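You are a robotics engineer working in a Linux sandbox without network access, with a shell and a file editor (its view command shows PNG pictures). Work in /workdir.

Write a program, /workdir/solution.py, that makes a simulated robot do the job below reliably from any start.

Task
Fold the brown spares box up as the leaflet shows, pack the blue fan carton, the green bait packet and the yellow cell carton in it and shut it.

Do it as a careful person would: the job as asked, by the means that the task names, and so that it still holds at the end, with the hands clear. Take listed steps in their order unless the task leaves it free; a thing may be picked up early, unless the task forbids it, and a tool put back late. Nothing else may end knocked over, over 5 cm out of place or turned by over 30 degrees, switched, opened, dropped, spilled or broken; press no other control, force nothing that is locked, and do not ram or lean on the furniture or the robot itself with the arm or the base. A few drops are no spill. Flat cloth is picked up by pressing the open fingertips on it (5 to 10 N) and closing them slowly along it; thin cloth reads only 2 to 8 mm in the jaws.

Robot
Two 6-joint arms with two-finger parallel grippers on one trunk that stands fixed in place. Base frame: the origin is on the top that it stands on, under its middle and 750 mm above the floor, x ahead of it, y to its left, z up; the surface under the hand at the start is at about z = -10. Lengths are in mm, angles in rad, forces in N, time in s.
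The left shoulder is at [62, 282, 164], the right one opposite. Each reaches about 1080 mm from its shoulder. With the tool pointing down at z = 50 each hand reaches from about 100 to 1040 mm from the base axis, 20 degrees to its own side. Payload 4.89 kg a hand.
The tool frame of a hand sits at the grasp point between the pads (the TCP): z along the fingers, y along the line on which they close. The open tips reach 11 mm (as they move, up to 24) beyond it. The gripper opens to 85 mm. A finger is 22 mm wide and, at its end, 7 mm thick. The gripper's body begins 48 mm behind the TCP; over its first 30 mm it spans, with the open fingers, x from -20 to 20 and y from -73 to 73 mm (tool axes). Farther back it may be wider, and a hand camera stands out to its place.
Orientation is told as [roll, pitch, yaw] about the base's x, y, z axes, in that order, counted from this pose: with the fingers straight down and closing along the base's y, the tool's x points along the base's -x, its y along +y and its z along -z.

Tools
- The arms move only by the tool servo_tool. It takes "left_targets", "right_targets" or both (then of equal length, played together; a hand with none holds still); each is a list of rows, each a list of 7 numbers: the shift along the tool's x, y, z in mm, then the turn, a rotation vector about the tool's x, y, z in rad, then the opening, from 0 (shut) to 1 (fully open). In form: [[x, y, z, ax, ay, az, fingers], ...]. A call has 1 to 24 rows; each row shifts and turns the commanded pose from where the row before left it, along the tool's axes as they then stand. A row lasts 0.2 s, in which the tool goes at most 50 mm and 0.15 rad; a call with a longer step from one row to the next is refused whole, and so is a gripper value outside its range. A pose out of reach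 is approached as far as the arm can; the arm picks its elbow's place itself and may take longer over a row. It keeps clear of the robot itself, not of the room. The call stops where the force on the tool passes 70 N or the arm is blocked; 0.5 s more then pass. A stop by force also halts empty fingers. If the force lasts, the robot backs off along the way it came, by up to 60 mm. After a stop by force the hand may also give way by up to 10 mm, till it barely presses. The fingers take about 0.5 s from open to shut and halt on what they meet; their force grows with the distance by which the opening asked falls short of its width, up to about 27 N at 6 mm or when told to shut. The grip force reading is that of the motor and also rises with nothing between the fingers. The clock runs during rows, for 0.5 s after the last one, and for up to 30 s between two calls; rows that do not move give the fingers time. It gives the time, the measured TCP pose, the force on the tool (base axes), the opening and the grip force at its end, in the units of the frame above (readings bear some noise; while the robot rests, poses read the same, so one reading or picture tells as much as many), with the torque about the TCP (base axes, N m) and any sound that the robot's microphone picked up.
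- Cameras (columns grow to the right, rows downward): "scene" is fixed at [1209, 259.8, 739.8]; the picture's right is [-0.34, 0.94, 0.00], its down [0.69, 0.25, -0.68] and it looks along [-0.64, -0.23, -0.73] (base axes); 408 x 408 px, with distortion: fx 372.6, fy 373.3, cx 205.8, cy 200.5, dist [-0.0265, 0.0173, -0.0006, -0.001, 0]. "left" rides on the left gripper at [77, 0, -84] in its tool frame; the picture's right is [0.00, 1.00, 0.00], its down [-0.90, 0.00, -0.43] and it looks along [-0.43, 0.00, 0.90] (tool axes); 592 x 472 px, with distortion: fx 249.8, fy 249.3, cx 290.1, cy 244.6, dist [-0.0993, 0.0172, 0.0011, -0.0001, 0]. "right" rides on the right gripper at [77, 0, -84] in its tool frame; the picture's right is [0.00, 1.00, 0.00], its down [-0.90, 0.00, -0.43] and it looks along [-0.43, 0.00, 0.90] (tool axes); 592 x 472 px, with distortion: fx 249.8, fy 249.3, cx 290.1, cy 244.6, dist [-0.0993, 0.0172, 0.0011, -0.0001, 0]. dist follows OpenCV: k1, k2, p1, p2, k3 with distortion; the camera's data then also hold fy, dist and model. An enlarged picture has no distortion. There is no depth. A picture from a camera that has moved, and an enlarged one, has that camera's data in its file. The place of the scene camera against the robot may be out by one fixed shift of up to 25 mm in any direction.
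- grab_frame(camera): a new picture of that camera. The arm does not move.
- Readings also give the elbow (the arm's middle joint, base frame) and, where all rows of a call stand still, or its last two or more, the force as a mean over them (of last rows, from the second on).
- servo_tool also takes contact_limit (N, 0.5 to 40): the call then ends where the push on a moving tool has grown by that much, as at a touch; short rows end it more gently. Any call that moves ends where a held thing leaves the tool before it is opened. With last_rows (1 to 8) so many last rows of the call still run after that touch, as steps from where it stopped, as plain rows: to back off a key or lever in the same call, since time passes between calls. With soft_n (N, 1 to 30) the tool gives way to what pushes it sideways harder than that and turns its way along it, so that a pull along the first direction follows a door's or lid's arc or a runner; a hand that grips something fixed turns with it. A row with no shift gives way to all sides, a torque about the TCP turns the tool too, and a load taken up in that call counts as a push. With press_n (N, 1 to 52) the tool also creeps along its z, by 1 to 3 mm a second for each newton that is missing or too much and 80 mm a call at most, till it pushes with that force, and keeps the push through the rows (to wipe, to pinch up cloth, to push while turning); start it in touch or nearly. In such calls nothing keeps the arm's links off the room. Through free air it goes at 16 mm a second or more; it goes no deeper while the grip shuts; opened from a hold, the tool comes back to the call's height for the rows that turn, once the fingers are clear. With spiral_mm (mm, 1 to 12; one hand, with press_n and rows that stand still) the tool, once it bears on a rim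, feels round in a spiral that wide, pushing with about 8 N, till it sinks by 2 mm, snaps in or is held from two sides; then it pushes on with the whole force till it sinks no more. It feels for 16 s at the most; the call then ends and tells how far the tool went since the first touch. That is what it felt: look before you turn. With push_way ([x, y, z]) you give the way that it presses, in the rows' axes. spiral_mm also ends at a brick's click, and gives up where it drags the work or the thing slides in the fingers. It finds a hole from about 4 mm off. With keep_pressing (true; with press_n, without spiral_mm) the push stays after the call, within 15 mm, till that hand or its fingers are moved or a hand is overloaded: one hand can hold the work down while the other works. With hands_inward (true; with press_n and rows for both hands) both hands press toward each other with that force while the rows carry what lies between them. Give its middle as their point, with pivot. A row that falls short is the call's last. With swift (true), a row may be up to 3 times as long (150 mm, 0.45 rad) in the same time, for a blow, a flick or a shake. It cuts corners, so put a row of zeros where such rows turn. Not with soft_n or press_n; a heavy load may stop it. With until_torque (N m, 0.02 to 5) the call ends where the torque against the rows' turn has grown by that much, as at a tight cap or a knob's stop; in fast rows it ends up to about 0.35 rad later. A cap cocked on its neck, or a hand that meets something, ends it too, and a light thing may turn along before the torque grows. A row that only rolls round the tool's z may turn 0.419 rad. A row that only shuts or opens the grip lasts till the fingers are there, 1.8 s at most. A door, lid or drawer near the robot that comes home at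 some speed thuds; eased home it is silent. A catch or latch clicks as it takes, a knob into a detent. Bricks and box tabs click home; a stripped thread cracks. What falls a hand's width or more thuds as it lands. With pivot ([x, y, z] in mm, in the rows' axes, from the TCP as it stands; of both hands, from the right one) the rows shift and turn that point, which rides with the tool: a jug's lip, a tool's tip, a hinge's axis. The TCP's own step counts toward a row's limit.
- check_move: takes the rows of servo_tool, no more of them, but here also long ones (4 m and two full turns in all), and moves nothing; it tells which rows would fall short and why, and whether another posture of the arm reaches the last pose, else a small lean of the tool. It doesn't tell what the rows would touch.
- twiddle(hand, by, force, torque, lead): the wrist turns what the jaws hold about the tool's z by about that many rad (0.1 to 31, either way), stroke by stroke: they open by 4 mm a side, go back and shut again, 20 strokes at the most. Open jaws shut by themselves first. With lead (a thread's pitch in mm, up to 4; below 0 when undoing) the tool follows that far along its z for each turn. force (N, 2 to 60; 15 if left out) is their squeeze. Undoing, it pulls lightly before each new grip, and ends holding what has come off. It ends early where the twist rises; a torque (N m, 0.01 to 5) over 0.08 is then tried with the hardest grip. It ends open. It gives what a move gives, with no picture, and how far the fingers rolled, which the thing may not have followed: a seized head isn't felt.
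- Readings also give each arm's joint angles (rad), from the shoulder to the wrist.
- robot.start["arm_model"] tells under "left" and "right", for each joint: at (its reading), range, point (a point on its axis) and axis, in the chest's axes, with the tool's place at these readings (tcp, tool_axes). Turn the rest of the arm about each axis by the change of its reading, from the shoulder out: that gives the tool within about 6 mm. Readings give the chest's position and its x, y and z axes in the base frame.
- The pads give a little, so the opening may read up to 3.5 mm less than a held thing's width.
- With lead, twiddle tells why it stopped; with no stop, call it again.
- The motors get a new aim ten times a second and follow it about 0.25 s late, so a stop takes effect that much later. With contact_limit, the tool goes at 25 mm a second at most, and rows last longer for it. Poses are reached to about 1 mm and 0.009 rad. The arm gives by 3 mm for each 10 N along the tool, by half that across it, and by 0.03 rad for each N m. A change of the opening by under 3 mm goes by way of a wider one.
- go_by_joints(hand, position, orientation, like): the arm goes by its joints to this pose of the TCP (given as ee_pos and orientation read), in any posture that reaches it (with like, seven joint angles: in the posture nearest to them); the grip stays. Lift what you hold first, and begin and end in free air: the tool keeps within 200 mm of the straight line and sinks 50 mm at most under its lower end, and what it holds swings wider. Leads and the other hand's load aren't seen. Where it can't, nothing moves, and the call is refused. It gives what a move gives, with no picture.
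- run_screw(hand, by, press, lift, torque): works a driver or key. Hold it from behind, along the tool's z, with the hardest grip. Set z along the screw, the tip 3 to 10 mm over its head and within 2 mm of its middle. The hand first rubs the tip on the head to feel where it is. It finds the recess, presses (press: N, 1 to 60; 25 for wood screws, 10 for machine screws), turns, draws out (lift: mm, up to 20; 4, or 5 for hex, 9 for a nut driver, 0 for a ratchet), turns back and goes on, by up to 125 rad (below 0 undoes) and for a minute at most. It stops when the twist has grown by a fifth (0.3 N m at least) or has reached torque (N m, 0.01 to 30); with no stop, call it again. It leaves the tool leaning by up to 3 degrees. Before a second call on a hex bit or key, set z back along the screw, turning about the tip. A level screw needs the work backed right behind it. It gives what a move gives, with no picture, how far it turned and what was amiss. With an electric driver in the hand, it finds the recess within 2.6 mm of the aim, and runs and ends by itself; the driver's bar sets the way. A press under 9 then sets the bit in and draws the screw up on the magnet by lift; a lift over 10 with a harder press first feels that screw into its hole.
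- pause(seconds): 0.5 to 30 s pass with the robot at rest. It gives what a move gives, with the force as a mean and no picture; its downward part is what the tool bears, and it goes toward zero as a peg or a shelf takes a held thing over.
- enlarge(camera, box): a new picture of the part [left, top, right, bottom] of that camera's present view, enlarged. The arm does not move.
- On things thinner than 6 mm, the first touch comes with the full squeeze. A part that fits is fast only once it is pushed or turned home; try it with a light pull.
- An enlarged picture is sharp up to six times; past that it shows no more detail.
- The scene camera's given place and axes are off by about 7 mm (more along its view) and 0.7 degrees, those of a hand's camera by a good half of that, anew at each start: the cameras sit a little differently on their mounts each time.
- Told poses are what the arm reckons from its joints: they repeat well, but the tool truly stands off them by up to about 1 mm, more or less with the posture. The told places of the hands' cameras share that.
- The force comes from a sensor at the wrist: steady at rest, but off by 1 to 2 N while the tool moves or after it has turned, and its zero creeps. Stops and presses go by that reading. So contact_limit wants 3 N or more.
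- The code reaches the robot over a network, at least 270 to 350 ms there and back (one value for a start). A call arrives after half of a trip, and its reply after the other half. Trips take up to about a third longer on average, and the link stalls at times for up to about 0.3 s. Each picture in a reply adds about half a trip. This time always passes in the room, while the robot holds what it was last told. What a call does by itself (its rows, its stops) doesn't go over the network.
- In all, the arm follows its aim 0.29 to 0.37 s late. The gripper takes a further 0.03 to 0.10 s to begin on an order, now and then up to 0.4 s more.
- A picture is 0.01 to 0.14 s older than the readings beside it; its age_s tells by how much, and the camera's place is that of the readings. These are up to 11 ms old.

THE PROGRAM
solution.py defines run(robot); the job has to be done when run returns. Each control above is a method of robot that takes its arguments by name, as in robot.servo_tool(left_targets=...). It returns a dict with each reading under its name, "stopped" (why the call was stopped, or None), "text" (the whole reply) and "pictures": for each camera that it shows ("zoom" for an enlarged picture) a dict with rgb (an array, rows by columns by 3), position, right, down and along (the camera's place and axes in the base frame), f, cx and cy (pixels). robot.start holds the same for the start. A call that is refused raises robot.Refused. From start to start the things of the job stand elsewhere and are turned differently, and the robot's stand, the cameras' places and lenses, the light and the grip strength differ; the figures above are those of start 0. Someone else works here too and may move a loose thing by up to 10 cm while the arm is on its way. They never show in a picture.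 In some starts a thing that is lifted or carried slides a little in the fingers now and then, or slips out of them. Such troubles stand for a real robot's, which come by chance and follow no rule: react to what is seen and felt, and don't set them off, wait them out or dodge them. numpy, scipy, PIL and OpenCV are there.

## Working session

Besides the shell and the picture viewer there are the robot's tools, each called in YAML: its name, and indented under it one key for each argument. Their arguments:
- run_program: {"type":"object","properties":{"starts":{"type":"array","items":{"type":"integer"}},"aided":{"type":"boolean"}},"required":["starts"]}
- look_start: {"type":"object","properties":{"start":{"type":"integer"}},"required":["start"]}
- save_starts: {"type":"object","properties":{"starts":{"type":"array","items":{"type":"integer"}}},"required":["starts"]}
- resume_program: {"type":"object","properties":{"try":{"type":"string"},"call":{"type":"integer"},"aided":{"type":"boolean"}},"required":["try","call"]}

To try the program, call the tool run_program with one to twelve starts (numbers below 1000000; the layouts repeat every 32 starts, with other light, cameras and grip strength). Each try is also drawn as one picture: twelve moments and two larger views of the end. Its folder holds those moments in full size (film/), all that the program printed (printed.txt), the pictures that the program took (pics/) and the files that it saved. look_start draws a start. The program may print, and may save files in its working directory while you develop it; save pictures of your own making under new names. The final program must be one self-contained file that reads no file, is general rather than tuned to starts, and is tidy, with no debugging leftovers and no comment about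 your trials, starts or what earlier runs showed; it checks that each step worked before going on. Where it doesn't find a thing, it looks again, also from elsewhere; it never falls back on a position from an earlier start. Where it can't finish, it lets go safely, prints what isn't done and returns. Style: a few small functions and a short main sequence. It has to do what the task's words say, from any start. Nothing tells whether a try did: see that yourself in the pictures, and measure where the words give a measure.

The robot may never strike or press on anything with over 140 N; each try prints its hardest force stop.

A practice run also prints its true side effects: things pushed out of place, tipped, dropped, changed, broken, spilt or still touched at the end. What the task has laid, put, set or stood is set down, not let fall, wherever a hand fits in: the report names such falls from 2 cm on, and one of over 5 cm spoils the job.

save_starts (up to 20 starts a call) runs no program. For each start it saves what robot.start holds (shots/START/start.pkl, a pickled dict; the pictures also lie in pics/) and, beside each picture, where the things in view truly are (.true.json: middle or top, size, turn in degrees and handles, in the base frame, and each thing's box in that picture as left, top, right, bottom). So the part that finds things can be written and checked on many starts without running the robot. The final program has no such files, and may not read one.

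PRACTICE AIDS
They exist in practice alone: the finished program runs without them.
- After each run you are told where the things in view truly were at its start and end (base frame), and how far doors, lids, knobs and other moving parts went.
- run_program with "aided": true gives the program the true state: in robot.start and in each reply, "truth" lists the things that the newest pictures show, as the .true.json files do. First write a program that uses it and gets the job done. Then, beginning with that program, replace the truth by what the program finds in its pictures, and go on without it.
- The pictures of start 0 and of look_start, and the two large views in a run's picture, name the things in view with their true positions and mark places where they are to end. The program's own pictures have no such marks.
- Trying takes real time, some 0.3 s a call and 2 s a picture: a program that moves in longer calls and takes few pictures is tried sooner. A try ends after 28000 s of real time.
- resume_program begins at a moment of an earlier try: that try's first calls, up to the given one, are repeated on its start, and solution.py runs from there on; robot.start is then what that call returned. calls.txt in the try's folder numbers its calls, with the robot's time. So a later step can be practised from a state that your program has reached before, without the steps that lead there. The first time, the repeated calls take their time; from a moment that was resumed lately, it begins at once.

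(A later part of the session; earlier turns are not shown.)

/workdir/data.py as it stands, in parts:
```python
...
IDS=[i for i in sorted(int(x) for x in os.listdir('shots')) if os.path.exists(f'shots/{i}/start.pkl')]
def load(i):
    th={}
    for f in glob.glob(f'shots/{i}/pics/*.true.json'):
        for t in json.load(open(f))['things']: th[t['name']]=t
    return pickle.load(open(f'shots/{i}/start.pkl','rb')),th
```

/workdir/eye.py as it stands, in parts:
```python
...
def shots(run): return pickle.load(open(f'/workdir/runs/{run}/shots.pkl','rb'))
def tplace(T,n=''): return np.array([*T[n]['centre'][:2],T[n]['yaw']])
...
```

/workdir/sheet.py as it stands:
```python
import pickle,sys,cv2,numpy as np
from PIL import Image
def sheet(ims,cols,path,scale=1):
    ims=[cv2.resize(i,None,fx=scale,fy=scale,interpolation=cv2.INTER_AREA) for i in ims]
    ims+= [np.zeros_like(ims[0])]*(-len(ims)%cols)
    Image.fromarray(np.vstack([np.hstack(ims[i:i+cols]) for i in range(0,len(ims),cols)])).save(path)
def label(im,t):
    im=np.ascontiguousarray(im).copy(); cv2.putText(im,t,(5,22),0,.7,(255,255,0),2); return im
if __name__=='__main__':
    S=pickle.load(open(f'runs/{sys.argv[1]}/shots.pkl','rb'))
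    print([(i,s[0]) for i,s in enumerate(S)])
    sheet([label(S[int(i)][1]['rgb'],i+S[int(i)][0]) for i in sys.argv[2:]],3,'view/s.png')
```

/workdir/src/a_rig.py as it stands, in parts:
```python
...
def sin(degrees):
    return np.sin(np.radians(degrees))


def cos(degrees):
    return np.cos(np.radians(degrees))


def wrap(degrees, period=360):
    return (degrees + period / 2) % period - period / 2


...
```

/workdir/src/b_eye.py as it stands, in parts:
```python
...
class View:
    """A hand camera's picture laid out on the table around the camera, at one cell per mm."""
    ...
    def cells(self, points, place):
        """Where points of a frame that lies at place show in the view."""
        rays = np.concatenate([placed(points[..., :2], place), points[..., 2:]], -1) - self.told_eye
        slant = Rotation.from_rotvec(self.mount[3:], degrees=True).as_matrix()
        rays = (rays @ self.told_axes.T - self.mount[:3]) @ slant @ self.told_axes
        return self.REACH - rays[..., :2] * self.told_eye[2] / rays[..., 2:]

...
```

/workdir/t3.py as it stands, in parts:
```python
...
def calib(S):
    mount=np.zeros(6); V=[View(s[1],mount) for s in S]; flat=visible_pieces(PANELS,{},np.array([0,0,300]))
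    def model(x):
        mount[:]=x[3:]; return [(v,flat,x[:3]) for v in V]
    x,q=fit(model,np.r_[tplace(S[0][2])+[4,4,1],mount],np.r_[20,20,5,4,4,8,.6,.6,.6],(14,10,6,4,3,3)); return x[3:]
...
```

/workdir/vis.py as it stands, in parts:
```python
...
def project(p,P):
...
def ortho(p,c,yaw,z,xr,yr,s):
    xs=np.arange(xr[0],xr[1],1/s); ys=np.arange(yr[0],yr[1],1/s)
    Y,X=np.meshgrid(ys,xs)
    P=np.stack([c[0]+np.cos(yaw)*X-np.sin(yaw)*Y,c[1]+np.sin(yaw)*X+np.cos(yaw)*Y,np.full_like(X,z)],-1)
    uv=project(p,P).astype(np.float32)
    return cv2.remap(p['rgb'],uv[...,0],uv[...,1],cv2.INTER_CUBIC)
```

```bash
cd /workdir && cat src/b_eye.py && cat eye.py && cat t3.py
```

```text
def blank_panels():
    """Each panel's parent and its outline on the flat blank, from one end of its crease to the other."""
    def mirrored(*half):
        return [*half, *[(-x, y) for x, y in half[::-1]]]
    panels = {
        'front wall': ('base', mirrored((82.5, -61.6), (82.5, -106.6))),
        'wall top': ('front wall', mirrored((79, -106.6), (79, -113.4))),
        'inner wall': ('wall top', mirrored((79, -113.4), (76, -155), (61, -155), (60, -158), (29, -158), (28, -155))),
        'back wall': ('base', mirrored((82.5, 61.6), (82.5, 106.5))),
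        'lid': ('back wall', mirrored((77, 106.5), (77, 219.8))),
        'flap': ('lid', mirrored((72, 219.8), (60, 256)))}
    for s, side in SIDES.items():
        for name, parent, outline in (
                ('side', 'base', [(81.5, -58.3), (126.5, -58.3), (126.5, 58.3), (81.5, 58.3)]),
                ('front ear', side + ' side', [(84, -58.3), (84, -116.3), (114.5, -116.3), (124.5, -96), (124.5, -58.3)]),
                ('back ear', side + ' side', [(84, 58.3), (84, 110.3), (114.5, 110.3), (124.5, 90), (124.5, 58.3)]),
                ('wing', 'lid', [(77, 112), (89, 116.5), (104, 134.5), (114, 152.5), (114, 199), (77, 212)])):
            panels[f'{side} {name}'] = (parent, [(s * x, y) for x, y in outline])
    return {name: (parent, np.c_[outline, np.full(len(outline), CARD)]) for name, (parent, outline) in panels.items()}


def strokes(outline):
    """Cuts an outline into short pieces: an array of pieces by two ends by xyz."""
    ends = [np.linspace(a, b, 1 + int(np.linalg.norm(b - a) / 5)) for a, b in zip(outline, outline[1:])]
    return np.concatenate([np.stack([e[:-1], e[1:]], 1) for e in ends])


def crease_under(point):
    for name, (_, flat) in PANELS.items():
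        if np.linalg.norm(flat[[0, -1]] - point, axis=1).sum() < np.linalg.norm(flat[0] - flat[-1]) + 0.1:
            return name


SIDES = {1: 'right', -1: 'left'}
CARD = 3.0
PANELS = blank_panels()
CREASES = {name: [crease_under(piece.mean(0)) for piece in strokes(flat)] for name, (_, flat) in PANELS.items()}


def lineage(name):
    return [name, *lineage(PANELS[name][0])] if name != 'base' else []


def folded(points, name, angles):
    """Where points of a flat panel come to lie when the creases are bent by these angles."""
    for link in lineage(name):
        flat = PANELS[link][1]
        crease = (flat[0] - flat[-1]) / np.linalg.norm(flat[0] - flat[-1])
        angle = angles.get(link, 0) * np.sign(np.cross(crease, flat[1] - flat[0])[2])
        points = (points - flat[0]) @ Rotation.from_rotvec(-angle * crease, degrees=True).as_matrix() + flat[0]
    return points


def visible_pieces(names, angles, eye):
    """The cut edges and bent creases of these panels, as far as no panel hides them from the eye."""
    pieces = np.concatenate([folded(strokes(PANELS[name][1]), name, angles)[[not c or angles.get(c, 0) > 45 for c in CREASES[name]]]
                             for name in names])
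    for name, (_, flat) in PANELS.items():
        outline = folded(flat, name, angles)
        axes = np.linalg.svd(outline - outline[0])[2]
        corners, start, ends = ((p - outline[0]) @ axes.T for p in (outline, eye, pieces.mean(1)))
        crossing = start + (ends - start) * start[2] / (start[2] - ends[:, 2:] + 1e-9)
        sides = np.cross(np.roll(corners, -1, 0) - corners, crossing[:, None] - corners)[..., 2]
        pieces = pieces[~((ends[:, 2] * np.sign(start[2]) < -2) & ((sides >= 0).all(1) | (sides <= 0).all(1)))]
    return pieces


class View:
    """A hand camera's picture laid out on the table around the camera, at one cell per mm."""
    REACH = 450

    def __init__(self, picture, mount):
        self.told_axes = np.array([picture[key] for key in ('right', 'down', 'along')])
        self.told_eye = np.array(picture['position']) - [0, 0, TABLE]
        self.mount = mount
        x, y = np.mgrid[-self.REACH:self.REACH, -self.REACH:self.REACH]
        rays = np.dstack([x, y, np.full(x.shape, -self.told_eye[2])]) @ self.told_axes.T
        u, v = (rays[..., i] / np.maximum(rays[..., 2], 1) for i in (0, 1))
        (k1, k2, p1, p2, k3), r = picture['dist'], u * u + v * v
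        bulge = 1 + k1 * r + k2 * r ** 2 + k3 * r ** 3
        column = picture['cx'] + picture['f'] * (u * bulge + 2 * p1 * u * v + p2 * (r + 2 * u * u))
        row = picture['cy'] + picture['fy'] * (v * bulge + 2 * p2 * u * v + p1 * (r + 2 * v * v))
        column[r > 2.5] = -9
        self.rgb = cv2.remap(np.asarray(picture['rgb'], np.uint8), np.dstack([column, row]).astype('f4'), None, cv2.INTER_LINEAR)
        self.edges = self.edge_field()

    def edge_field(self):
        """Edges of brightness and of colour, as complex numbers at twice the edge's angle and at most 1 long."""
        red, green, blue = cv2.split(np.log(self.rgb.astype('f4') + 10))
        channels = cv2.merge([green, KRG * (red - green), KGB * (green - blue)])
        detail = cv2.GaussianBlur(channels, (0, 0), SIG) - HP * cv2.GaussianBlur(channels, (0, 0), 5)
        across, along = np.gradient(detail, axis=(0, 1))
        field = ((along - 1j * across) ** 2).sum(2)
        return field / (abs(field) + LOC * gaussian_filter(abs(field), 4) + EPS ** 2)

    def cells(self, points, place):
        """Where points of a frame that lies at place show in the view."""
        rays = np.concatenate([placed(points[..., :2], place), points[..., 2:]], -1) - self.told_eye
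        slant = Rotation.from_rotvec(self.mount[3:], degrees=True).as_matrix()
        rays = (rays @ self.told_axes.T - self.mount[:3]) @ slant @ self.told_axes
        return self.REACH - rays[..., :2] * self.told_eye[2] / rays[..., 2:]

    def response(self, pieces, place, offsets=(0,)):
        """How well an edge runs along each piece at these offsets from it, the offset cells and the pieces' normals."""
        ends = self.cells(pieces, place)
        way = np.exp(1j * np.angle((ends[:, 1] - ends[:, 0]) @ [1, 1j]))
        normals = np.c_[-way.imag, way.real]
        cells = ends.mean(1) + np.multiply.outer(offsets, normals)
        return (map_coordinates(self.smooth, cells.T, order=1).T / way ** 2).real, cells, normals

    @cached_property
    def smooth(self):
        return gaussian_filter(self.edges, 1.5)

    def eye(self, place):
        return np.r_[turned(self.told_eye[:2] - place[:2], -place[2]), self.told_eye[2]]

    def bend(self, name, angles, place):
        """The angle of a crease at which its panels' edges show best."""
        names = [other for other in PANELS if name in lineage(other)]

        def score(angle):
            strength = self.response(visible_pieces(names, {**angles, name: angle}, self.eye(place)), place)[0]
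            return strength.sum() / (strength.size + 8)
        return max(range(-40, 131, 2) if 'ear' in name else range(0, 131, 2), key=score)

    def search(self, pieces, near, span=180):
        """The place within span of near, at any yaw, at which most of the pieces lie on edges."""
        coarse, steps = np.pad(gaussian_filter(self.edges, 3)[::4, ::4], 200), span // 4
        best = (-np.inf, None)
        for yaw in np.arange(-180, 180, 1.5):
            _, cells, normals = self.response(pieces, np.r_[near[:2], yaw])
            score = -sum((coarse[i - steps:i + steps, j - steps:j + steps] / complex(*normal) ** 2).real
                         for (i, j), normal in zip((cells[0] / 4 + 200.5).astype(int), normals))
            shift = 4 * (np.array(np.unravel_index(score.argmax(), score.shape)) - steps)
            best = max(best, (score.max(), (*(near[:2] + shift), yaw)))
        return np.array(best[1])


def fit(model, guess, doubt, widths=(8, 5, 3, 3)):
    """Adjusts the guess till the model's pieces lie on edges. Gives it and the mean edge strength under them.

    model(values) gives (view, pieces, place) for each view; doubt is how far each value may be off.
    """
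    values = guess = np.array(guess, float)
    for width in widths:
        offsets, matches = np.arange(-width, width + 0.1, 0.25), []
        for view, pieces, place in model(values):
            strength, cells, normals = view.response(pieces, place, offsets)
            pick = (strength * (1 - 0.5 * (offsets[:, None] / width) ** 2)).argmax(0), np.arange(len(pieces))
            matches.append((cells[pick], normals * strength[pick].clip(0)[:, None]))

        def misses(values):
            across = [((view.cells(pieces.mean(1), place) - cells) * normals).sum(1)
                      for (view, pieces, place), (cells, normals) in zip(model(values), matches)]
            return np.concatenate([*across, (values - guess) / doubt])
        values = least_squares(misses, values, loss='soft_l1', f_scale=0.5, x_scale=doubt, max_nfev=8).x
    return values, min(view.response(pieces, place)[0].mean() for view, pieces, place in model(values))


KRG, KGB, SIG, EPS, HP, LOC = 3, 1.5, 1.2, 0.008, 1, 1
import pickle,glob,time,sys
exec(open('/workdir/src/a_rig.py').read()+open('/workdir/src/b_eye.py').read())
from sheet import sheet,label
np.set_printoptions(suppress=True,precision=2,linewidth=200)
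def shots(run): return pickle.load(open(f'/workdir/runs/{run}/shots.pkl','rb'))
def tplace(T,n=''): return np.array([*T[n]['centre'][:2],T[n]['yaw']])
def tangles(T): return {n.replace('lid flap','flap').replace('lid wing','wing'):t['now'] for n,t in T.items() if 'now' in t}
def overlay(v,pieces,place,c,R=290,s=1.5,base=None):
    im=v.rgb if base is None else base
    c0=v.cells(np.array([[*c,0.]]),place)[0].astype(int)-R
    im=np.pad(im,((400,400),(400,400),(0,0)))[c0[0]+400:c0[0]+400+2*R,c0[1]+400:c0[1]+400+2*R]
    im=cv2.resize(im,None,fx=s,fy=s,interpolation=cv2.INTER_CUBIC)
    if pieces is not None:
        for p in (v.cells(pieces.mean(1),place)-c0+.5)*s: cv2.circle(im,(int(p[1]*16-8),int(p[0]*16-8)),12,(255,0,255),-1,cv2.LINE_AA,4)
    return im
from eye import *
import eye
TRAY={f'{a} side':90 for a in('left','right')}|{'front wall':90,'wall top':90,'inner wall':90}
def calib(S):
    mount=np.zeros(6); V=[View(s[1],mount) for s in S]; flat=visible_pieces(PANELS,{},np.array([0,0,300]))
    def model(x):
        mount[:]=x[3:]; return [(v,flat,x[:3]) for v in V]
    x,q=fit(model,np.r_[tplace(S[0][2])+[4,4,1],mount],np.r_[20,20,5,4,4,8,.6,.6,.6],(14,10,6,4,3,3)); return x[3:]
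CH={'side1':['left side','right side'],'side2':['left side','right side'],'held':['left side','right side'],'backears':['left back ear','right back ear'],'tray2':['left back ear','right back ear'],'frontears':['left front ear','right front ear'],'lhold':['left front ear','right front ear'],'lidheld':['left wing','right wing'],'wings':['left wing','right wing','flap'],'flap':['flap'],'back':['back wall'],'shut':['lid']}
def one(a):
    run,par=a; eye.__dict__.update(par); out=[]
    S=shots(run); M={h:calib([s for s in S if s[0]=='survey' and s[1]['hand']==h]) for h in('left','right')}
    for tag,p,T,t in S:
        if tag in('survey','items','shutting') or ' ' in tag: continue
        v=View(p,M[p['hand']]); A={n:(0 if abs(a)<3 else a) for n,a in tangles(T).items()}
        if A['inner wall']>80: A.update(TRAY)
        if tag=='shut': A['lid']=A['back wall']=90
        tp=tplace(T) if T['']['time']==t else np.r_[T['inside']['top'][:2]-turned((0,1.7),T['inside']['yaw']),T['inside']['yaw']]
        steady=[n for n in PANELS if all(A.get(k,0) in(0,90) for k in lineage(n))]
        P=visible_pieces(steady,A,v.eye(tp))
        x,q=fit(lambda x:[(v,P,x)],tp+[2,-2,.7],[20,20,5],(6,4,3,3))
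        q2=max(fit(lambda x:[(v,P,x)],tp+d,[20,20,5],(12,8,5,3,3))[1] for d in([30,0,0],[0,30,0],[-20,-40,8]))
        out.append((tag,x-tp,q,q2,[v.bend(n,A,x)-tangles(T)[n] for n in CH.get(tag,[])]))
    return out
if __name__=='__main__':
  from multiprocessing import Pool
  for par in eval(sys.argv[1]):
    O=sum(Pool(4).map(one,[(r,par) for r in sys.argv[2:]]),[]); E=np.array([o[1] for o in O]); B=np.abs(sum([o[4] for o in O],[]))
    print(par,'mean',E.mean(0),'sd',E.std(0),'max',abs(E).max(0),'q',np.percentile([o[2] for o in O],[0,50]),'q2/q',np.percentile([o[3]/o[2] for o in O],[50,100]),'bend',np.percentile(B,[50,90,100]))
  if len(eval(sys.argv[1]))==1:
    for tag in dict.fromkeys(o[0] for o in O):
        o=[o for o in O if o[0]==tag]; E=np.array([k[1] for k in o]); print(tag,E.mean(0),abs(E).max(0),np.array([min(k[2] for k in o)]),np.round(sum([k[4] for k in o],[])))
```

```bash
cd /workdir && cat data.py && cat vis.py && cat sheet.py && python - <<'E'
from data import *
s,T=load(0)
print(s['pictures'].keys(), {k:(v if k!='rgb' else v.shape) for k,v in s['pictures']['left'].items()})
print(type(T)); 
for t in (T.values() if isinstance(T,dict) else T): print(t)
E
```

```text
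import json,pickle,glob,os,numpy as np
IDS=[i for i in sorted(int(x) for x in os.listdir('shots')) if os.path.exists(f'shots/{i}/start.pkl')]
def load(i):
    th={}
    for f in glob.glob(f'shots/{i}/pics/*.true.json'):
        for t in json.load(open(f))['things']: th[t['name']]=t
    return pickle.load(open(f'shots/{i}/start.pkl','rb')),th
import numpy as np, cv2
def project(p,P):
    d=np.asarray(P,float)-p['position']
    z=d@p['along']; x=d@p['right']/z; y=d@p['down']/z
    if 'dist' in p:
        k1,k2,p1,p2,k3=p['dist']; r=x*x+y*y; f=1+k1*r+k2*r*r+k3*r**3
        x,y=x*f+2*p1*x*y+p2*(r+2*x*x), y*f+p1*(r+2*y*y)+2*p2*x*y
    uv=np.stack([p['f']*x+p['cx'],p.get('fy',p['f'])*y+p['cy']],-1)
    uv[z<=0]=-1e4
    return uv
def ortho(p,c,yaw,z,xr,yr,s):
    xs=np.arange(xr[0],xr[1],1/s); ys=np.arange(yr[0],yr[1],1/s)
    Y,X=np.meshgrid(ys,xs)
    P=np.stack([c[0]+np.cos(yaw)*X-np.sin(yaw)*Y,c[1]+np.sin(yaw)*X+np.cos(yaw)*Y,np.full_like(X,z)],-1)
    uv=project(p,P).astype(np.float32)
    return cv2.remap(p['rgb'],uv[...,0],uv[...,1],cv2.INTER_CUBIC)
import pickle,sys,cv2,numpy as np
from PIL import Image
def sheet(ims,cols,path,scale=1):
    ims=[cv2.resize(i,None,fx=scale,fy=scale,interpolation=cv2.INTER_AREA) for i in ims]
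    ims+= [np.zeros_like(ims[0])]*(-len(ims)%cols)
    Image.fromarray(np.vstack([np.hstack(ims[i:i+cols]) for i in range(0,len(ims),cols)])).save(path)
def label(im,t):
    im=np.ascontiguousarray(im).copy(); cv2.putText(im,t,(5,22),0,.7,(255,255,0),2); return im
if __name__=='__main__':
    S=pickle.load(open(f'runs/{sys.argv[1]}/shots.pkl','rb'))
    print([(i,s[0]) for i,s in enumerate(S)])
    sheet([label(S[int(i)][1]['rgb'],i+S[int(i)][0]) for i in sys.argv[2:]],3,'view/s.png')
dict_keys(['scene', 'right', 'left']) {'position': array([533.6, 292.4, 309.2]), 'right': array([9.e-04, 1.e+00, 4.e-04]), 'down': array([ 0.9028, -0.001 ,  0.43  ]), 'along': array([ 4.300e-01, -2.000e-04, -9.028e-01]), 'f': 249.8, 'cx': 290.1, 'cy': 244.6, 'fy': 249.3, 'dist': array([-0.0993,  0.0172,  0.0011, -0.0001,  0.    ]), 'model': 'radial', 'age_s': 0.044, 'rgb': (472, 592, 3)}
<class 'dict'>
{'name': 'brown spares box', 'centre': [769.0, 53.0, -8.0], 'size': [163.0, 123.0, 3.0], 'yaw': 124.0, 'tilt': 0, 'foot_top_z': [-10.0, -7.0], 'box': [85, 238, 206, 338]}
{'name': 'blue fan carton', 'centre': [430.0, -56.0, 11.0], 'size': [54.0, 54.0, 18.0], 'yaw': 11.0, 'tilt': 0, 'foot_top_z': [2.0, 20.0], 'box': [-17, 14, 14, 72]}
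{'name': 'brown spares box inside', 'top': [767.0, 52.0, -7.0], 'size': [136.0, 86.0], 'yaw': 124.0}
{'name': 'green bait packet', 'centre': [409.0, 27.0, 11.0], 'size': [40.0, 56.0, 17.0], 'yaw': 14.0, 'tilt': 0, 'foot_top_z': [2.0, 19.0], 'box': [-10, -2, 74, 47]}
{'name': 'yellow cell carton', 'centre': [389.0, 109.0, 12.0], 'size': [38.0, 46.0, 20.0], 'yaw': 17.0, 'tilt': 0, 'foot_top_z': [2.0, 22.0], 'box': [81, -6, 139, 18]}
{'name': 'brown spares box right side', 'centre': [711.0, 140.0, -8.0], 'moves': 'turns', 'axis': [0.83, 0.56, 0.0], 'pivot': [723.0, 121.0, -8.0], 'now': -0.0, 'shut_open': [90.0, 0.0], 'box': [150, 222, 225, 296]}
{'name': 'brown spares box right front ear', 'centre': [783.0, 188.0, -8.0], 'handles': [[804.0, 197.0, -8.0]], 'moves': 'turns', 'axis': [0.56, -0.83, 0.0], 'pivot': [759.0, 173.0, -8.0], 'now': -0.0, 'shut_open': [90.0, 0.0], 'box': [205, 283, 242, 319]}
{'name': 'brown spares box right back ear', 'centre': [641.0, 93.0, -8.0], 'handles': [[628.0, 79.0, -8.0]], 'moves': 'turns', 'axis': [-0.56, 0.83, 0.0], 'pivot': [662.0, 108.0, -8.0], 'now': 0.0, 'shut_open': [90.0, 0.0], 'box': [124, 196, 170, 239]}
{'name': 'box leaflet', 'centre': [647.0, -333.0, 123.0], 'size': [420.0, 193.0, 265.0], 'yaw': 177.0, 'tilt': 0, 'foot_top_z': [-10.0, 255.0], 'box': [-21, 266, 14, 342]}
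{'name': 'brown spares box lid flap', 'centre': [571.0, -79.0, -8.0], 'handles': [[562.0, -85.0, -8.0]], 'moves': 'turns', 'axis': [-0.56, 0.83, 0.0], 'pivot': [586.0, -69.0, -8.0], 'now': 0.0, 'shut_open': [90.0, 0.0], 'box': [-11, 129, 60, 210]}
{'name': 'brown spares box right lid wing', 'centre': [579.0, 38.0, -8.0], 'handles': [[563.0, 43.0, -8.0]], 'moves': 'turns', 'axis': [0.83, 0.56, 0.0], 'pivot': [590.0, 26.0, -8.0], 'now': 0.0, 'shut_open': [90.0, 0.0], 'box': [62, 141, 126, 213]}
{'name': 'brown spares box left lid wing', 'centre': [683.0, -117.0, -8.0], 'handles': [[681.0, -133.0, -8.0]], 'moves': 'turns', 'axis': [-0.83, -0.56, 0.0], 'pivot': [676.0, -102.0, -8.0], 'now': 0.0, 'shut_open': [90.0, 0.0], 'box': [7, 214, 62, 265]}
{'name': 'brown spares box lid', 'centre': [633.0, -38.0, -8.0], 'moves': 'turns', 'axis': [-0.56, 0.83, 0.0], 'pivot': [680.0, -6.0, -8.0], 'now': -0.0, 'shut_open': [90.0, 0.0], 'box': [5, 143, 126, 267]}
{'name': 'brown spares box front wall', 'centre': [839.0, 100.0, -8.0], 'moves': 'turns', 'axis': [0.56, -0.83, 0.0], 'pivot': [820.0, 88.0, -8.0], 'now': -0.0, 'shut_open': [90.0, 0.0], 'box': [139, 295, 224, 346]}
{'name': 'brown spares box back wall', 'centre': [699.0, 6.0, -8.0], 'moves': 'turns', 'axis': [-0.56, 0.83, 0.0], 'pivot': [718.0, 19.0, -8.0], 'now': -0.0, 'shut_open': [90.0, 0.0], 'box': [63, 212, 149, 289]}
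{'name': 'brown spares box wall top', 'centre': [860.0, 115.0, -8.0], 'moves': 'turns', 'axis': [0.56, -0.83, 0.0], 'pivot': [857.0, 113.0, -8.0], 'now': -0.0, 'shut_open': [90.0, 0.0], 'box': [210, 316, 224, 326]}
```

```bash
cd /workdir && cat > t5.py <<'E'
from data import *
from vis import *
from sheet import sheet,label
N=['blue fan carton','green bait packet','yellow cell carton','brown spares box']
R={n:[] for n in N}; ims=[]
for i in IDS:
    s,T=load(i)
    for cam,p in s['pictures'].items():
        for n in N:
            if n not in T: continue
            t=T[n]; a,b=t['size'][0]/2-3,t['size'][1]/2-3
            uv=project(p,np.array([[*t['centre'][:2],t['foot_top_z'][1]]]))[0]
            if not(25<uv[0]<p['rgb'].shape[1]-25 and 25<uv[1]<p['rgb'].shape[0]-25): continue
            im=ortho(p,t['centre'],np.radians(t['yaw']),t['foot_top_z'][1],(-a,a),(-b,b),1)
            h=cv2.cvtColor(im,cv2.COLOR_RGB2HSV).reshape(-1,3); h=h[h[:,1]>=np.median(h[:,1])]
            if cam!='scene': R[n].append(np.median(h,0))
    ims.append(label(cv2.resize(s['pictures']['scene']['rgb'][60:330,40:330],None,fx=.8,fy=.8),str(i)))
for n in N: print(n,len(R[n]),np.percentile(R[n],[0,10,50,90,100],axis=0).T.round())
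sheet(ims,8,'view/s.png')
E
python t5.py
```

```text
blue fan carton 35 [[107. 107. 108. 109. 109.]
 [127. 140. 155. 164. 171.]
 [ 91. 140. 167. 195. 218.]]
green bait packet 39 [[ 55.  62.  65.  67.  69.]
 [ 98. 106. 113. 121. 128.]
 [ 88. 119. 130. 156. 171.]]
yellow cell carton 35 [[ 20.  22.  23.  24.  25.]
 [163. 166. 176. 187. 200.]
 [110. 172. 208. 234. 248.]]
brown spares box 64 [[ 15.  16.  18.  19.  22.]
 [ 67.  79.  87.  96. 118.]
 [138. 159. 178. 206. 230.]]
```

View /workdir/view/s.png

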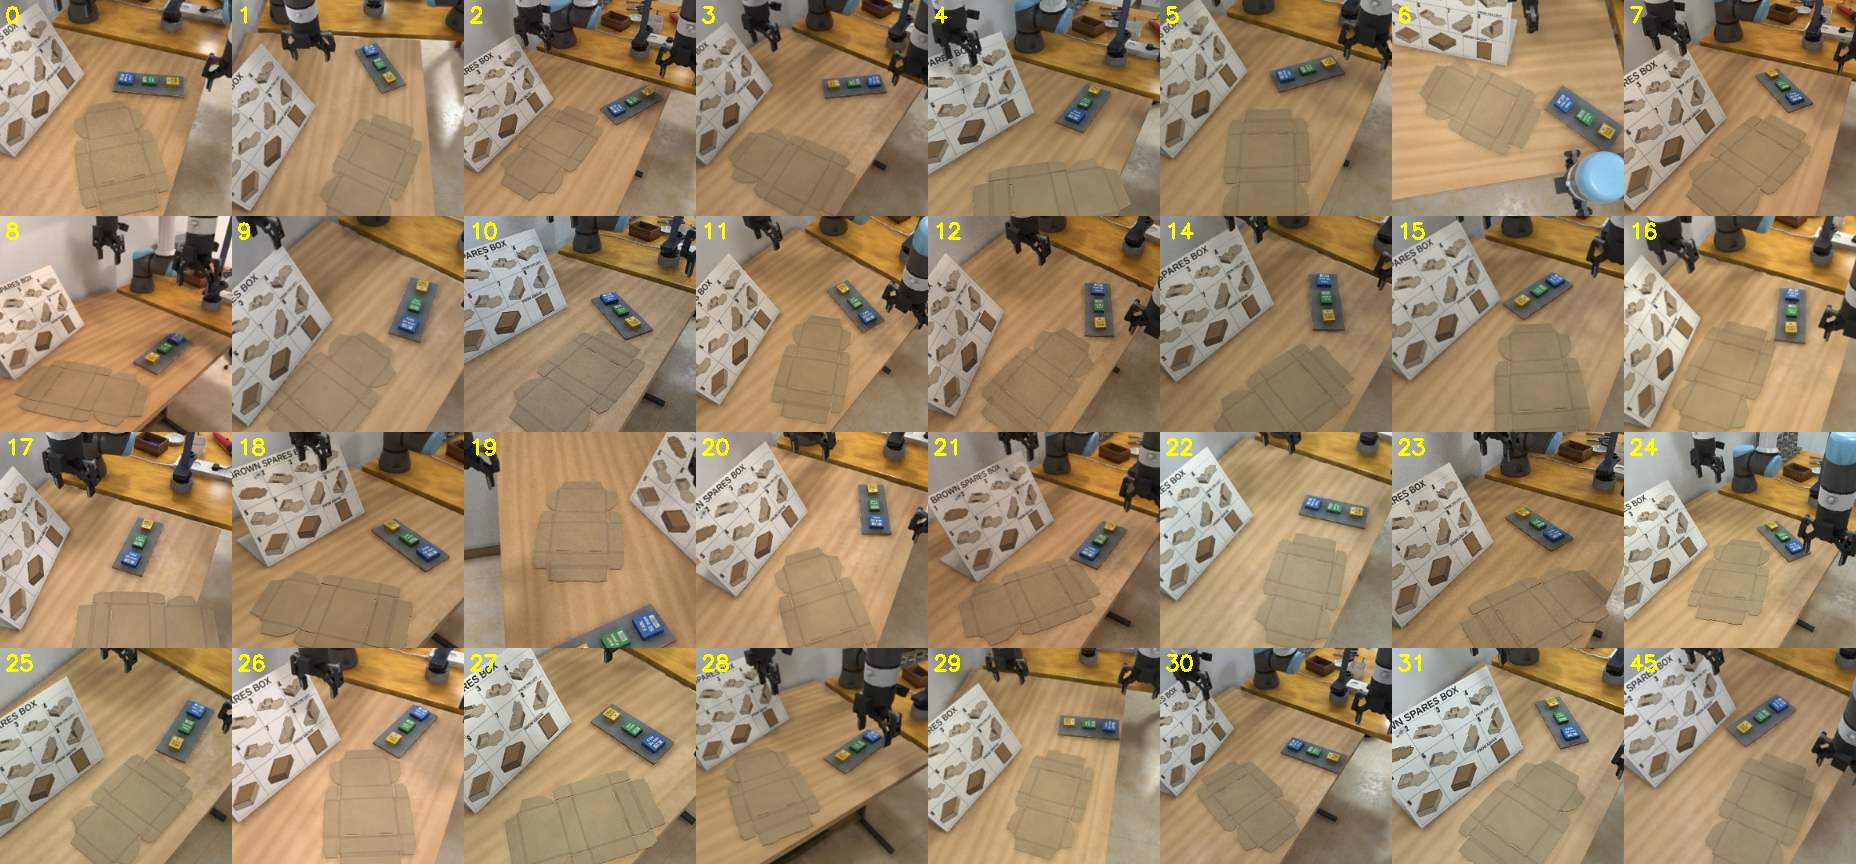

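```bash
cd /workdir && ls -la --time-style=full-iso runs/049_start16 runs/049_start28 | head -30; ls -ld --time-style=full-iso runs/04[6-9]*; cat runs/049_start16/printed.txt | head; cat ed.py; tail -5 runs/049_start16/calls.txt | cut -c1-250; grep -n '!' runs/049_start16/log.txt | cut -c1-330
```

```text
runs/049_start16:
total 31780
drwxr-xr-x  4 agent agent     4096 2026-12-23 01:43:47.040070465 +0000 .
drwxr-xr-x 55 agent agent     4096 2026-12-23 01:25:55.612031305 +0000 ..
-rw-r--r--  1 agent agent     6566 1970-01-01 00:00:00.000000000 +0000 calls.txt
drwxr-xr-x  2 agent agent     4096 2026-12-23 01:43:46.920070460 +0000 film
-rw-r--r--  1 agent agent  1300720 1970-01-01 00:00:00.000000000 +0000 film.png
-rw-r--r--  1 agent agent    13424 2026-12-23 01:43:08.338515515 +0000 log.txt
drwxr-xr-x  2 agent agent     4096 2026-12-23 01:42:48.776627091 +0000 pics
-rw-r--r--  1 agent agent        0 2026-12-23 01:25:55.591228172 +0000 printed.txt
-rw-r--r--  1 agent agent 31170823 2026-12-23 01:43:08.360069051 +0000 shots.pkl
-rw-r--r--  1 agent agent    22892 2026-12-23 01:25:55.285701150 +0000 solution.py

runs/049_start28:
total 31744
drwxr-xr-x  4 agent agent     4096 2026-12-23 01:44:11.976071376 +0000 .
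drwxr-xr-x 55 agent agent     4096 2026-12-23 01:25:55.612031305 +0000 ..
-rw-r--r--  1 agent agent     6567 1970-01-01 00:00:00.000000000 +0000 calls.txt
drwxr-xr-x  2 agent agent     4096 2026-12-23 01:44:11.832071371 +0000 film
-rw-r--r--  1 agent agent  1262127 1970-01-01 00:00:00.000000000 +0000 film.png
-rw-r--r--  1 agent agent    13563 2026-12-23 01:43:33.080936401 +0000 log.txt
drwxr-xr-x  2 agent agent     4096 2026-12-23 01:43:09.916745501 +0000 pics
-rw-r--r--  1 agent agent        0 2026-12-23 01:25:55.719146654 +0000 printed.txt
-rw-r--r--  1 agent agent 31173183 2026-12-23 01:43:33.100069955 +0000 shots.pkl
-rw-r--r--  1 agent agent    22892 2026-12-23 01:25:55.445248221 +0000 solution.py
drwxr-xr-x 4 agent agent 4096 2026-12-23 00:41:16.851933399 +0000 runs/046_start25
drwxr-xr-x 4 agent agent 4096 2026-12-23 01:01:21.587977431 +0000 runs/047_start25
drwxr-xr-x 4 agent agent 4096 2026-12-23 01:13:29.332004029 +0000 runs/048_start20
drwxr-xr-x 4 agent agent 4096 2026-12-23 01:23:00.112024891 +0000 runs/048_start25
drwxr-xr-x 4 agent agent 4096 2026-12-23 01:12:40.684002251 +0000 runs/048_start8
drwxr-xr-x 4 agent agent 4096 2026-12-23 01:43:47.040070465 +0000 runs/049_start16
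drwxr-xr-x 4 agent agent 4096 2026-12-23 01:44:11.976071376 +0000 runs/049_start28
drwxr-xr-x 4 agent agent 4096 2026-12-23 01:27:06.796033907 +0000 runs/049_start8
import re,sys
def put(path,text):
    """replace top-level defs in path by those in text (append if new)"""
    s=open(path).read()
    for blk in re.split(r'\n(?=(?:def|class) )','\n'+text.strip('\n'))[1:]:
        name=re.match(r'(?:def|class) (\w+)',blk).group(1)
        m=re.search(r'^(?:def|class) '+name+r'\b.*?(?=^\S|\Z)(?<=\n)',s,re.S|re.M) 
        m=re.search(r'^(?:def|class) '+name+r'\b[^\n]*\n(?:[ \t][^\n]*\n|\n)*',s,re.M)
        blk=blk.rstrip('\n')+'\n\n\n'
        s=s[:m.start()]+blk+s[m.end():] if m else s.rstrip('\n')+'\n\n\n'+blk
    open(path,'w').write(s)
if __name__=='__main__': put(sys.argv[1],sys.stdin.read())
291 814.4 s servo_tool
292 820.1 s servo_tool
293 822.1 s servo_tool
294 822.5 s grab_frame
295 853.5 s pause
53:  ! 125 ['stopped in row 3 (right hand): the held thing left the tool; the commanded pose is now the measured one']
59:  ! 133 ['heard: click, click']
105:  ! 252 ['stopped in row 14 (left hand): the held thing left the tool; the commanded pose is now the measured one']
```

```bash
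cd /workdir && cat > src/c_item.py <<'E'


ITEMS = {'blue fan carton': ((54, 54, 18), (98, 90, 35), (120, 255, 255)),
         'green bait packet': ((40, 56, 17), (42, 60, 35), (85, 255, 255)),
         'yellow cell carton': ((38, 46, 20), (19, 145, 50), (32, 255, 255))}
WAYS = np.array([cos(np.arange(0, 360, 10)), sin(np.arange(0, 360, 10))])


def spot_item(view, name):
    """Fits the item's shape, on any of its faces, to the largest patch of its colour."""
    size, low, high = ITEMS[name]
    mask = cv2.inRange(cv2.cvtColor(cv2.GaussianBlur(view.rgb, (0, 0), 0.8), cv2.COLOR_RGB2HSV), low, high)
    mask[:max(0, int(view.REACH + 200 - view.told_eye[0]))] = 0
    mask = cv2.morphologyEx(cv2.morphologyEx(mask, cv2.MORPH_OPEN, np.ones((3, 3))), cv2.MORPH_CLOSE, np.ones((7, 7)))
    patches = [cv2.convexHull(c) for c in cv2.findContours(mask, cv2.RETR_EXTERNAL, cv2.CHAIN_APPROX_NONE)[0]]
    if not patches: return None
    patch = max(patches, key=cv2.contourArea)[:, 0, ::-1]
    extent = (patch @ WAYS).max(0) + 0.5
    out = []
    for roll in range(3):
        sizes = np.roll(size, roll)
        corners = np.array([(x, y, z) for x in (-.5, .5) for y in (-.5, .5) for z in (0, 1)]) * sizes
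        for yaw in (0, 45, 90, 135):
            r = least_squares(lambda v: (view.cells(corners + [0, 0, v[3]], v[:3]) @ WAYS).max(0) - extent,
                              [*(patch.mean(0) - view.REACH + view.told_eye[:2]), yaw, 10], loss='soft_l1', max_nfev=15)
            out.append((r.cost, r.x, sizes))
    return sorted(out, key=lambda o: o[0]), mask
E
cat > t6.py <<'E'
from eye import *
exec(open('src/c_item.py').read())
from t3 import calib
ims=[]
for run in sys.argv[1:]:
    S=shots(run); M=calib([s for s in S if s[0]=='survey' and s[1]['hand']=='left']); print(run,M)
    for tag,p,T,t in S:
        if not(tag in('items','packed') or ' ' in tag): continue
        v=View(p,M); im=v.rgb.copy()
        for n in ITEMS:
            if ' ' in tag and n not in tag: continue
            t0=time.time(); r=spot_item(v,n)
            if r is None: print(tag,n,None); continue
            o,mask=r; tp=np.r_[tplace(T,n),T[n]['foot_top_z'][0]+10]; e=o[0][1]-tp; e[2]=wrap(e[2],90 if 'blue' in n else 180)
            print(f'{tag[:10]:10} {n[:6]} cost {o[0][0]:.1f}',e,o[0][2],'at',tp,'eye',v.told_eye.round(),'' if T[n]['time']==t else 'stale')
            im[cv2.morphologyEx(mask,cv2.MORPH_GRADIENT,np.ones((2,2)))>0]=(255,0,255)
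        ims.append(label(im[270:630,270:630],tag[:10]))
sheet(ims,6,'view/s.png',.9)
E
python t6.py 049_start16 049_start28
```

```text
049_start16 [ 4.12  4.45  1.29  0.01  0.5  -0.23]
items      blue f cost 4.9 [ -6.16  -2.35  -0.27 -15.35] [54 54 18] at [278. -32. -76.  12.] eye [427.  10. 369.] 
items      green  cost 4.0 [ -1.48  -0.62  -0.23 -10.29] [40 56 17] at [359.  -7. -73.  12.] eye [427.  10. 369.] 
items      yellow cost 5.9 [  2.     0.73  -2.17 -32.66] [38 46 20] at [440.  18. -69.  12.] eye [427.  10. 369.] 
items      blue f cost 4.8 [ -6.03  -1.93  -0.27 -14.77] [54 54 18] at [278. -32. -76.  12.] eye [429.  10. 368.] 
items      green  cost 3.6 [ -1.54  -0.42  -0.33 -10.37] [40 56 17] at [359.  -7. -73.  12.] eye [429.  10. 368.] 
items      yellow cost 6.0 [  1.66   1.06  -2.11 -30.03] [38 46 20] at [440.  18. -69.  12.] eye [429.  10. 368.] 
blue fan c blue f cost 4.9 [ 0.85 -3.   -0.13 -3.62] [54 54 18] at [278. -32. -76.  12.] eye [260.  42. 184.] 
held blue  blue f cost 7.2 [ 3.55 -0.98 -0.52 -3.27] [54 54 18] at [690. 128. -20.  60.] eye [618. 154. 167.] 
packed     blue f cost 6.1 [-0.46  0.56 -0.74 -7.  ] [54 54 18] at [690. 126. -20.   3.] eye [724. 116. 298.] 
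packed     green  cost 4.7 [-22.4   -7.53  -0.72 -17.28] [40 56 17] at [359.  -7. -73.  12.] eye [724. 116. 298.] 
packed     yellow cost 4.9 [-25.18  -8.23  -1.67 -25.5 ] [38 46 20] at [440.  18. -69.  12.] eye [724. 116. 298.] 
green bait green  cost 4.1 [ 1.48 -3.24  0.29 -4.66] [40 56 17] at [359.  -7. -73.  12.] eye [337.  65. 185.] 
held green green  cost 6.6 [-0.42 -3.13  0.61 -1.98] [40 56 17] at [ 760.  140. -109.   60.] eye [785. 212. 167.] 
packed     blue f cost 3.8 [-0.23  0.51 -0.45 -6.24] [54 54 18] at [684. 125. -13.   3.] eye [722. 110. 298.] 
packed     green  cost 3.7 [ 1.3   0.36  0.75 -1.98] [40 56 17] at [ 759.  140. -109.    3.] eye [722. 110. 298.] 
packed     yellow cost 3.6 [-26.02  -8.52   0.37 -27.24] [38 46 20] at [440.  18. -69.  12.] eye [722. 110. 298.] 
yellow cel yellow cost 5.5 [ 2.21 -4.34 -1.79 -9.  ] [38 46 20] at [440.  18. -69.  12.] eye [413.  90. 185.] 
held yello yellow cost 25.4 [-55.89   0.23 -89.22 -40.55] [38 46 20] at [ 588.  166. -108.    0.] eye [775. 167. 169.] 
packed     blue f cost 4.6 [-0.63  0.47 -0.36 -7.01] [54 54 18] at [684. 125. -13.   3.] eye [722. 110. 299.] 
packed     green  cost 5.2 [ 1.59  0.33  1.33 -4.47] [40 56 17] at [ 759.  140. -109.    3.] eye [722. 110. 299.] 
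packed     yellow cost 11.8 [-12.25   4.8    1.72 -26.29] [38 46 20] at [ 588.  166. -108.    0.] eye [722. 110. 299.] 
049_start28 [ 0.11  2.84  2.81 -0.18 -0.34 -0.05]
items      blue f cost 4.8 [ -3.55   1.26  -0.03 -11.53] [54 54 18] at [306.   3. -84.  12.] eye [428.  10. 368.] 
items      green  cost 3.5 [-0.02  1.72 -0.38 -6.73] [40 56 17] at [390.  17. -81.  12.] eye [428.  10. 368.] 
items      yellow cost 4.0 [  4.15   3.43   0.08 -29.39] [38 46 20] at [474.  31. -77.  12.] eye [428.  10. 368.] 
items      blue f cost 4.6 [ -4.53   1.32  -0.39 -13.26] [54 54 18] at [306.   3. -84.  12.] eye [430.  10. 369.] 
items      green  cost 4.1 [-0.57  1.77 -0.7  -7.3 ] [40 56 17] at [390.  17. -81.  12.] eye [430.  10. 369.] 
items      yellow cost 4.6 [  3.93   3.79  -0.44 -31.52] [38 46 20] at [474.  31. -77.  12.] eye [430.  10. 369.] 
blue fan c blue f cost 3.9 [ 0.99 -0.26  0.05 -3.78] [54 54 18] at [306.   3. -84.  12.] eye [298.  79. 186.] 
held blue  blue f cost 7.1 [ 2.92  1.12 -0.57 -4.33] [54 54 18] at [690. 128. -20.  61.] eye [620. 155. 168.] 
packed     blue f cost 6.5 [-0.43  1.62  1.17 -8.98] [54 54 18] at [689. 127. -20.   3.] eye [726. 119. 299.] 
packed     green  cost 3.5 [-16.91  -4.72  -1.14 -14.69] [40 56 17] at [390.  17. -81.  12.] eye [726. 119. 299.] 
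packed     yellow cost 3.8 [-22.06  -7.16  -0.18 -24.77] [38 46 20] at [474.  31. -77.  12.] eye [726. 119. 299.] 
green bait green  cost 4.0 [ 1.13 -0.32 -0.37 -4.7 ] [40 56 17] at [390.  17. -81.  12.] eye [379.  94. 185.] 
held green green  cost 6.8 [ 0.41 -0.12  0.77 -2.27] [40 56 17] at [ 760.  139. -109.   60.] eye [786. 212. 168.] 
packed     blue f cost 3.1 [-0.78  2.3   0.57 -7.59] [54 54 18] at [685. 127. -17.   3.] eye [722. 110. 299.] 
packed     green  cost 4.0 [ 0.88  2.13  0.5  -2.91] [40 56 17] at [ 760.  139. -109.    3.] eye [722. 110. 299.] 
packed     yellow cost 3.7 [-22.16  -6.46  -0.29 -25.95] [38 46 20] at [474.  31. -77.  12.] eye [722. 110. 299.] 
yellow cel yellow cost 3.7 [ 4.1  -2.1  -0.26 -8.42] [38 46 20] at [455.  31. -77.  12.] eye [457. 106. 185.] 
held yello yellow cost 13.3 [-33.66 -14.16  -1.97 -14.8 ] [38 46 20] at [431.  31. -79.  12.] eye [777. 168. 169.] 
packed     blue f cost 4.1 [-0.63  2.04  0.5  -8.17] [54 54 18] at [685. 127. -17.   3.] eye [723. 111. 299.] 
packed     green  cost 4.8 [ 0.99  1.7   0.54 -2.54] [40 56 17] at [ 760.  139. -109.    3.] eye [723. 111. 299.] 
packed     yellow cost 4.0 [-27.45  -7.54  -0.17 -26.89] [38 46 20] at [431.  31. -79.  12.] eye [723. 111. 299.] 
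```

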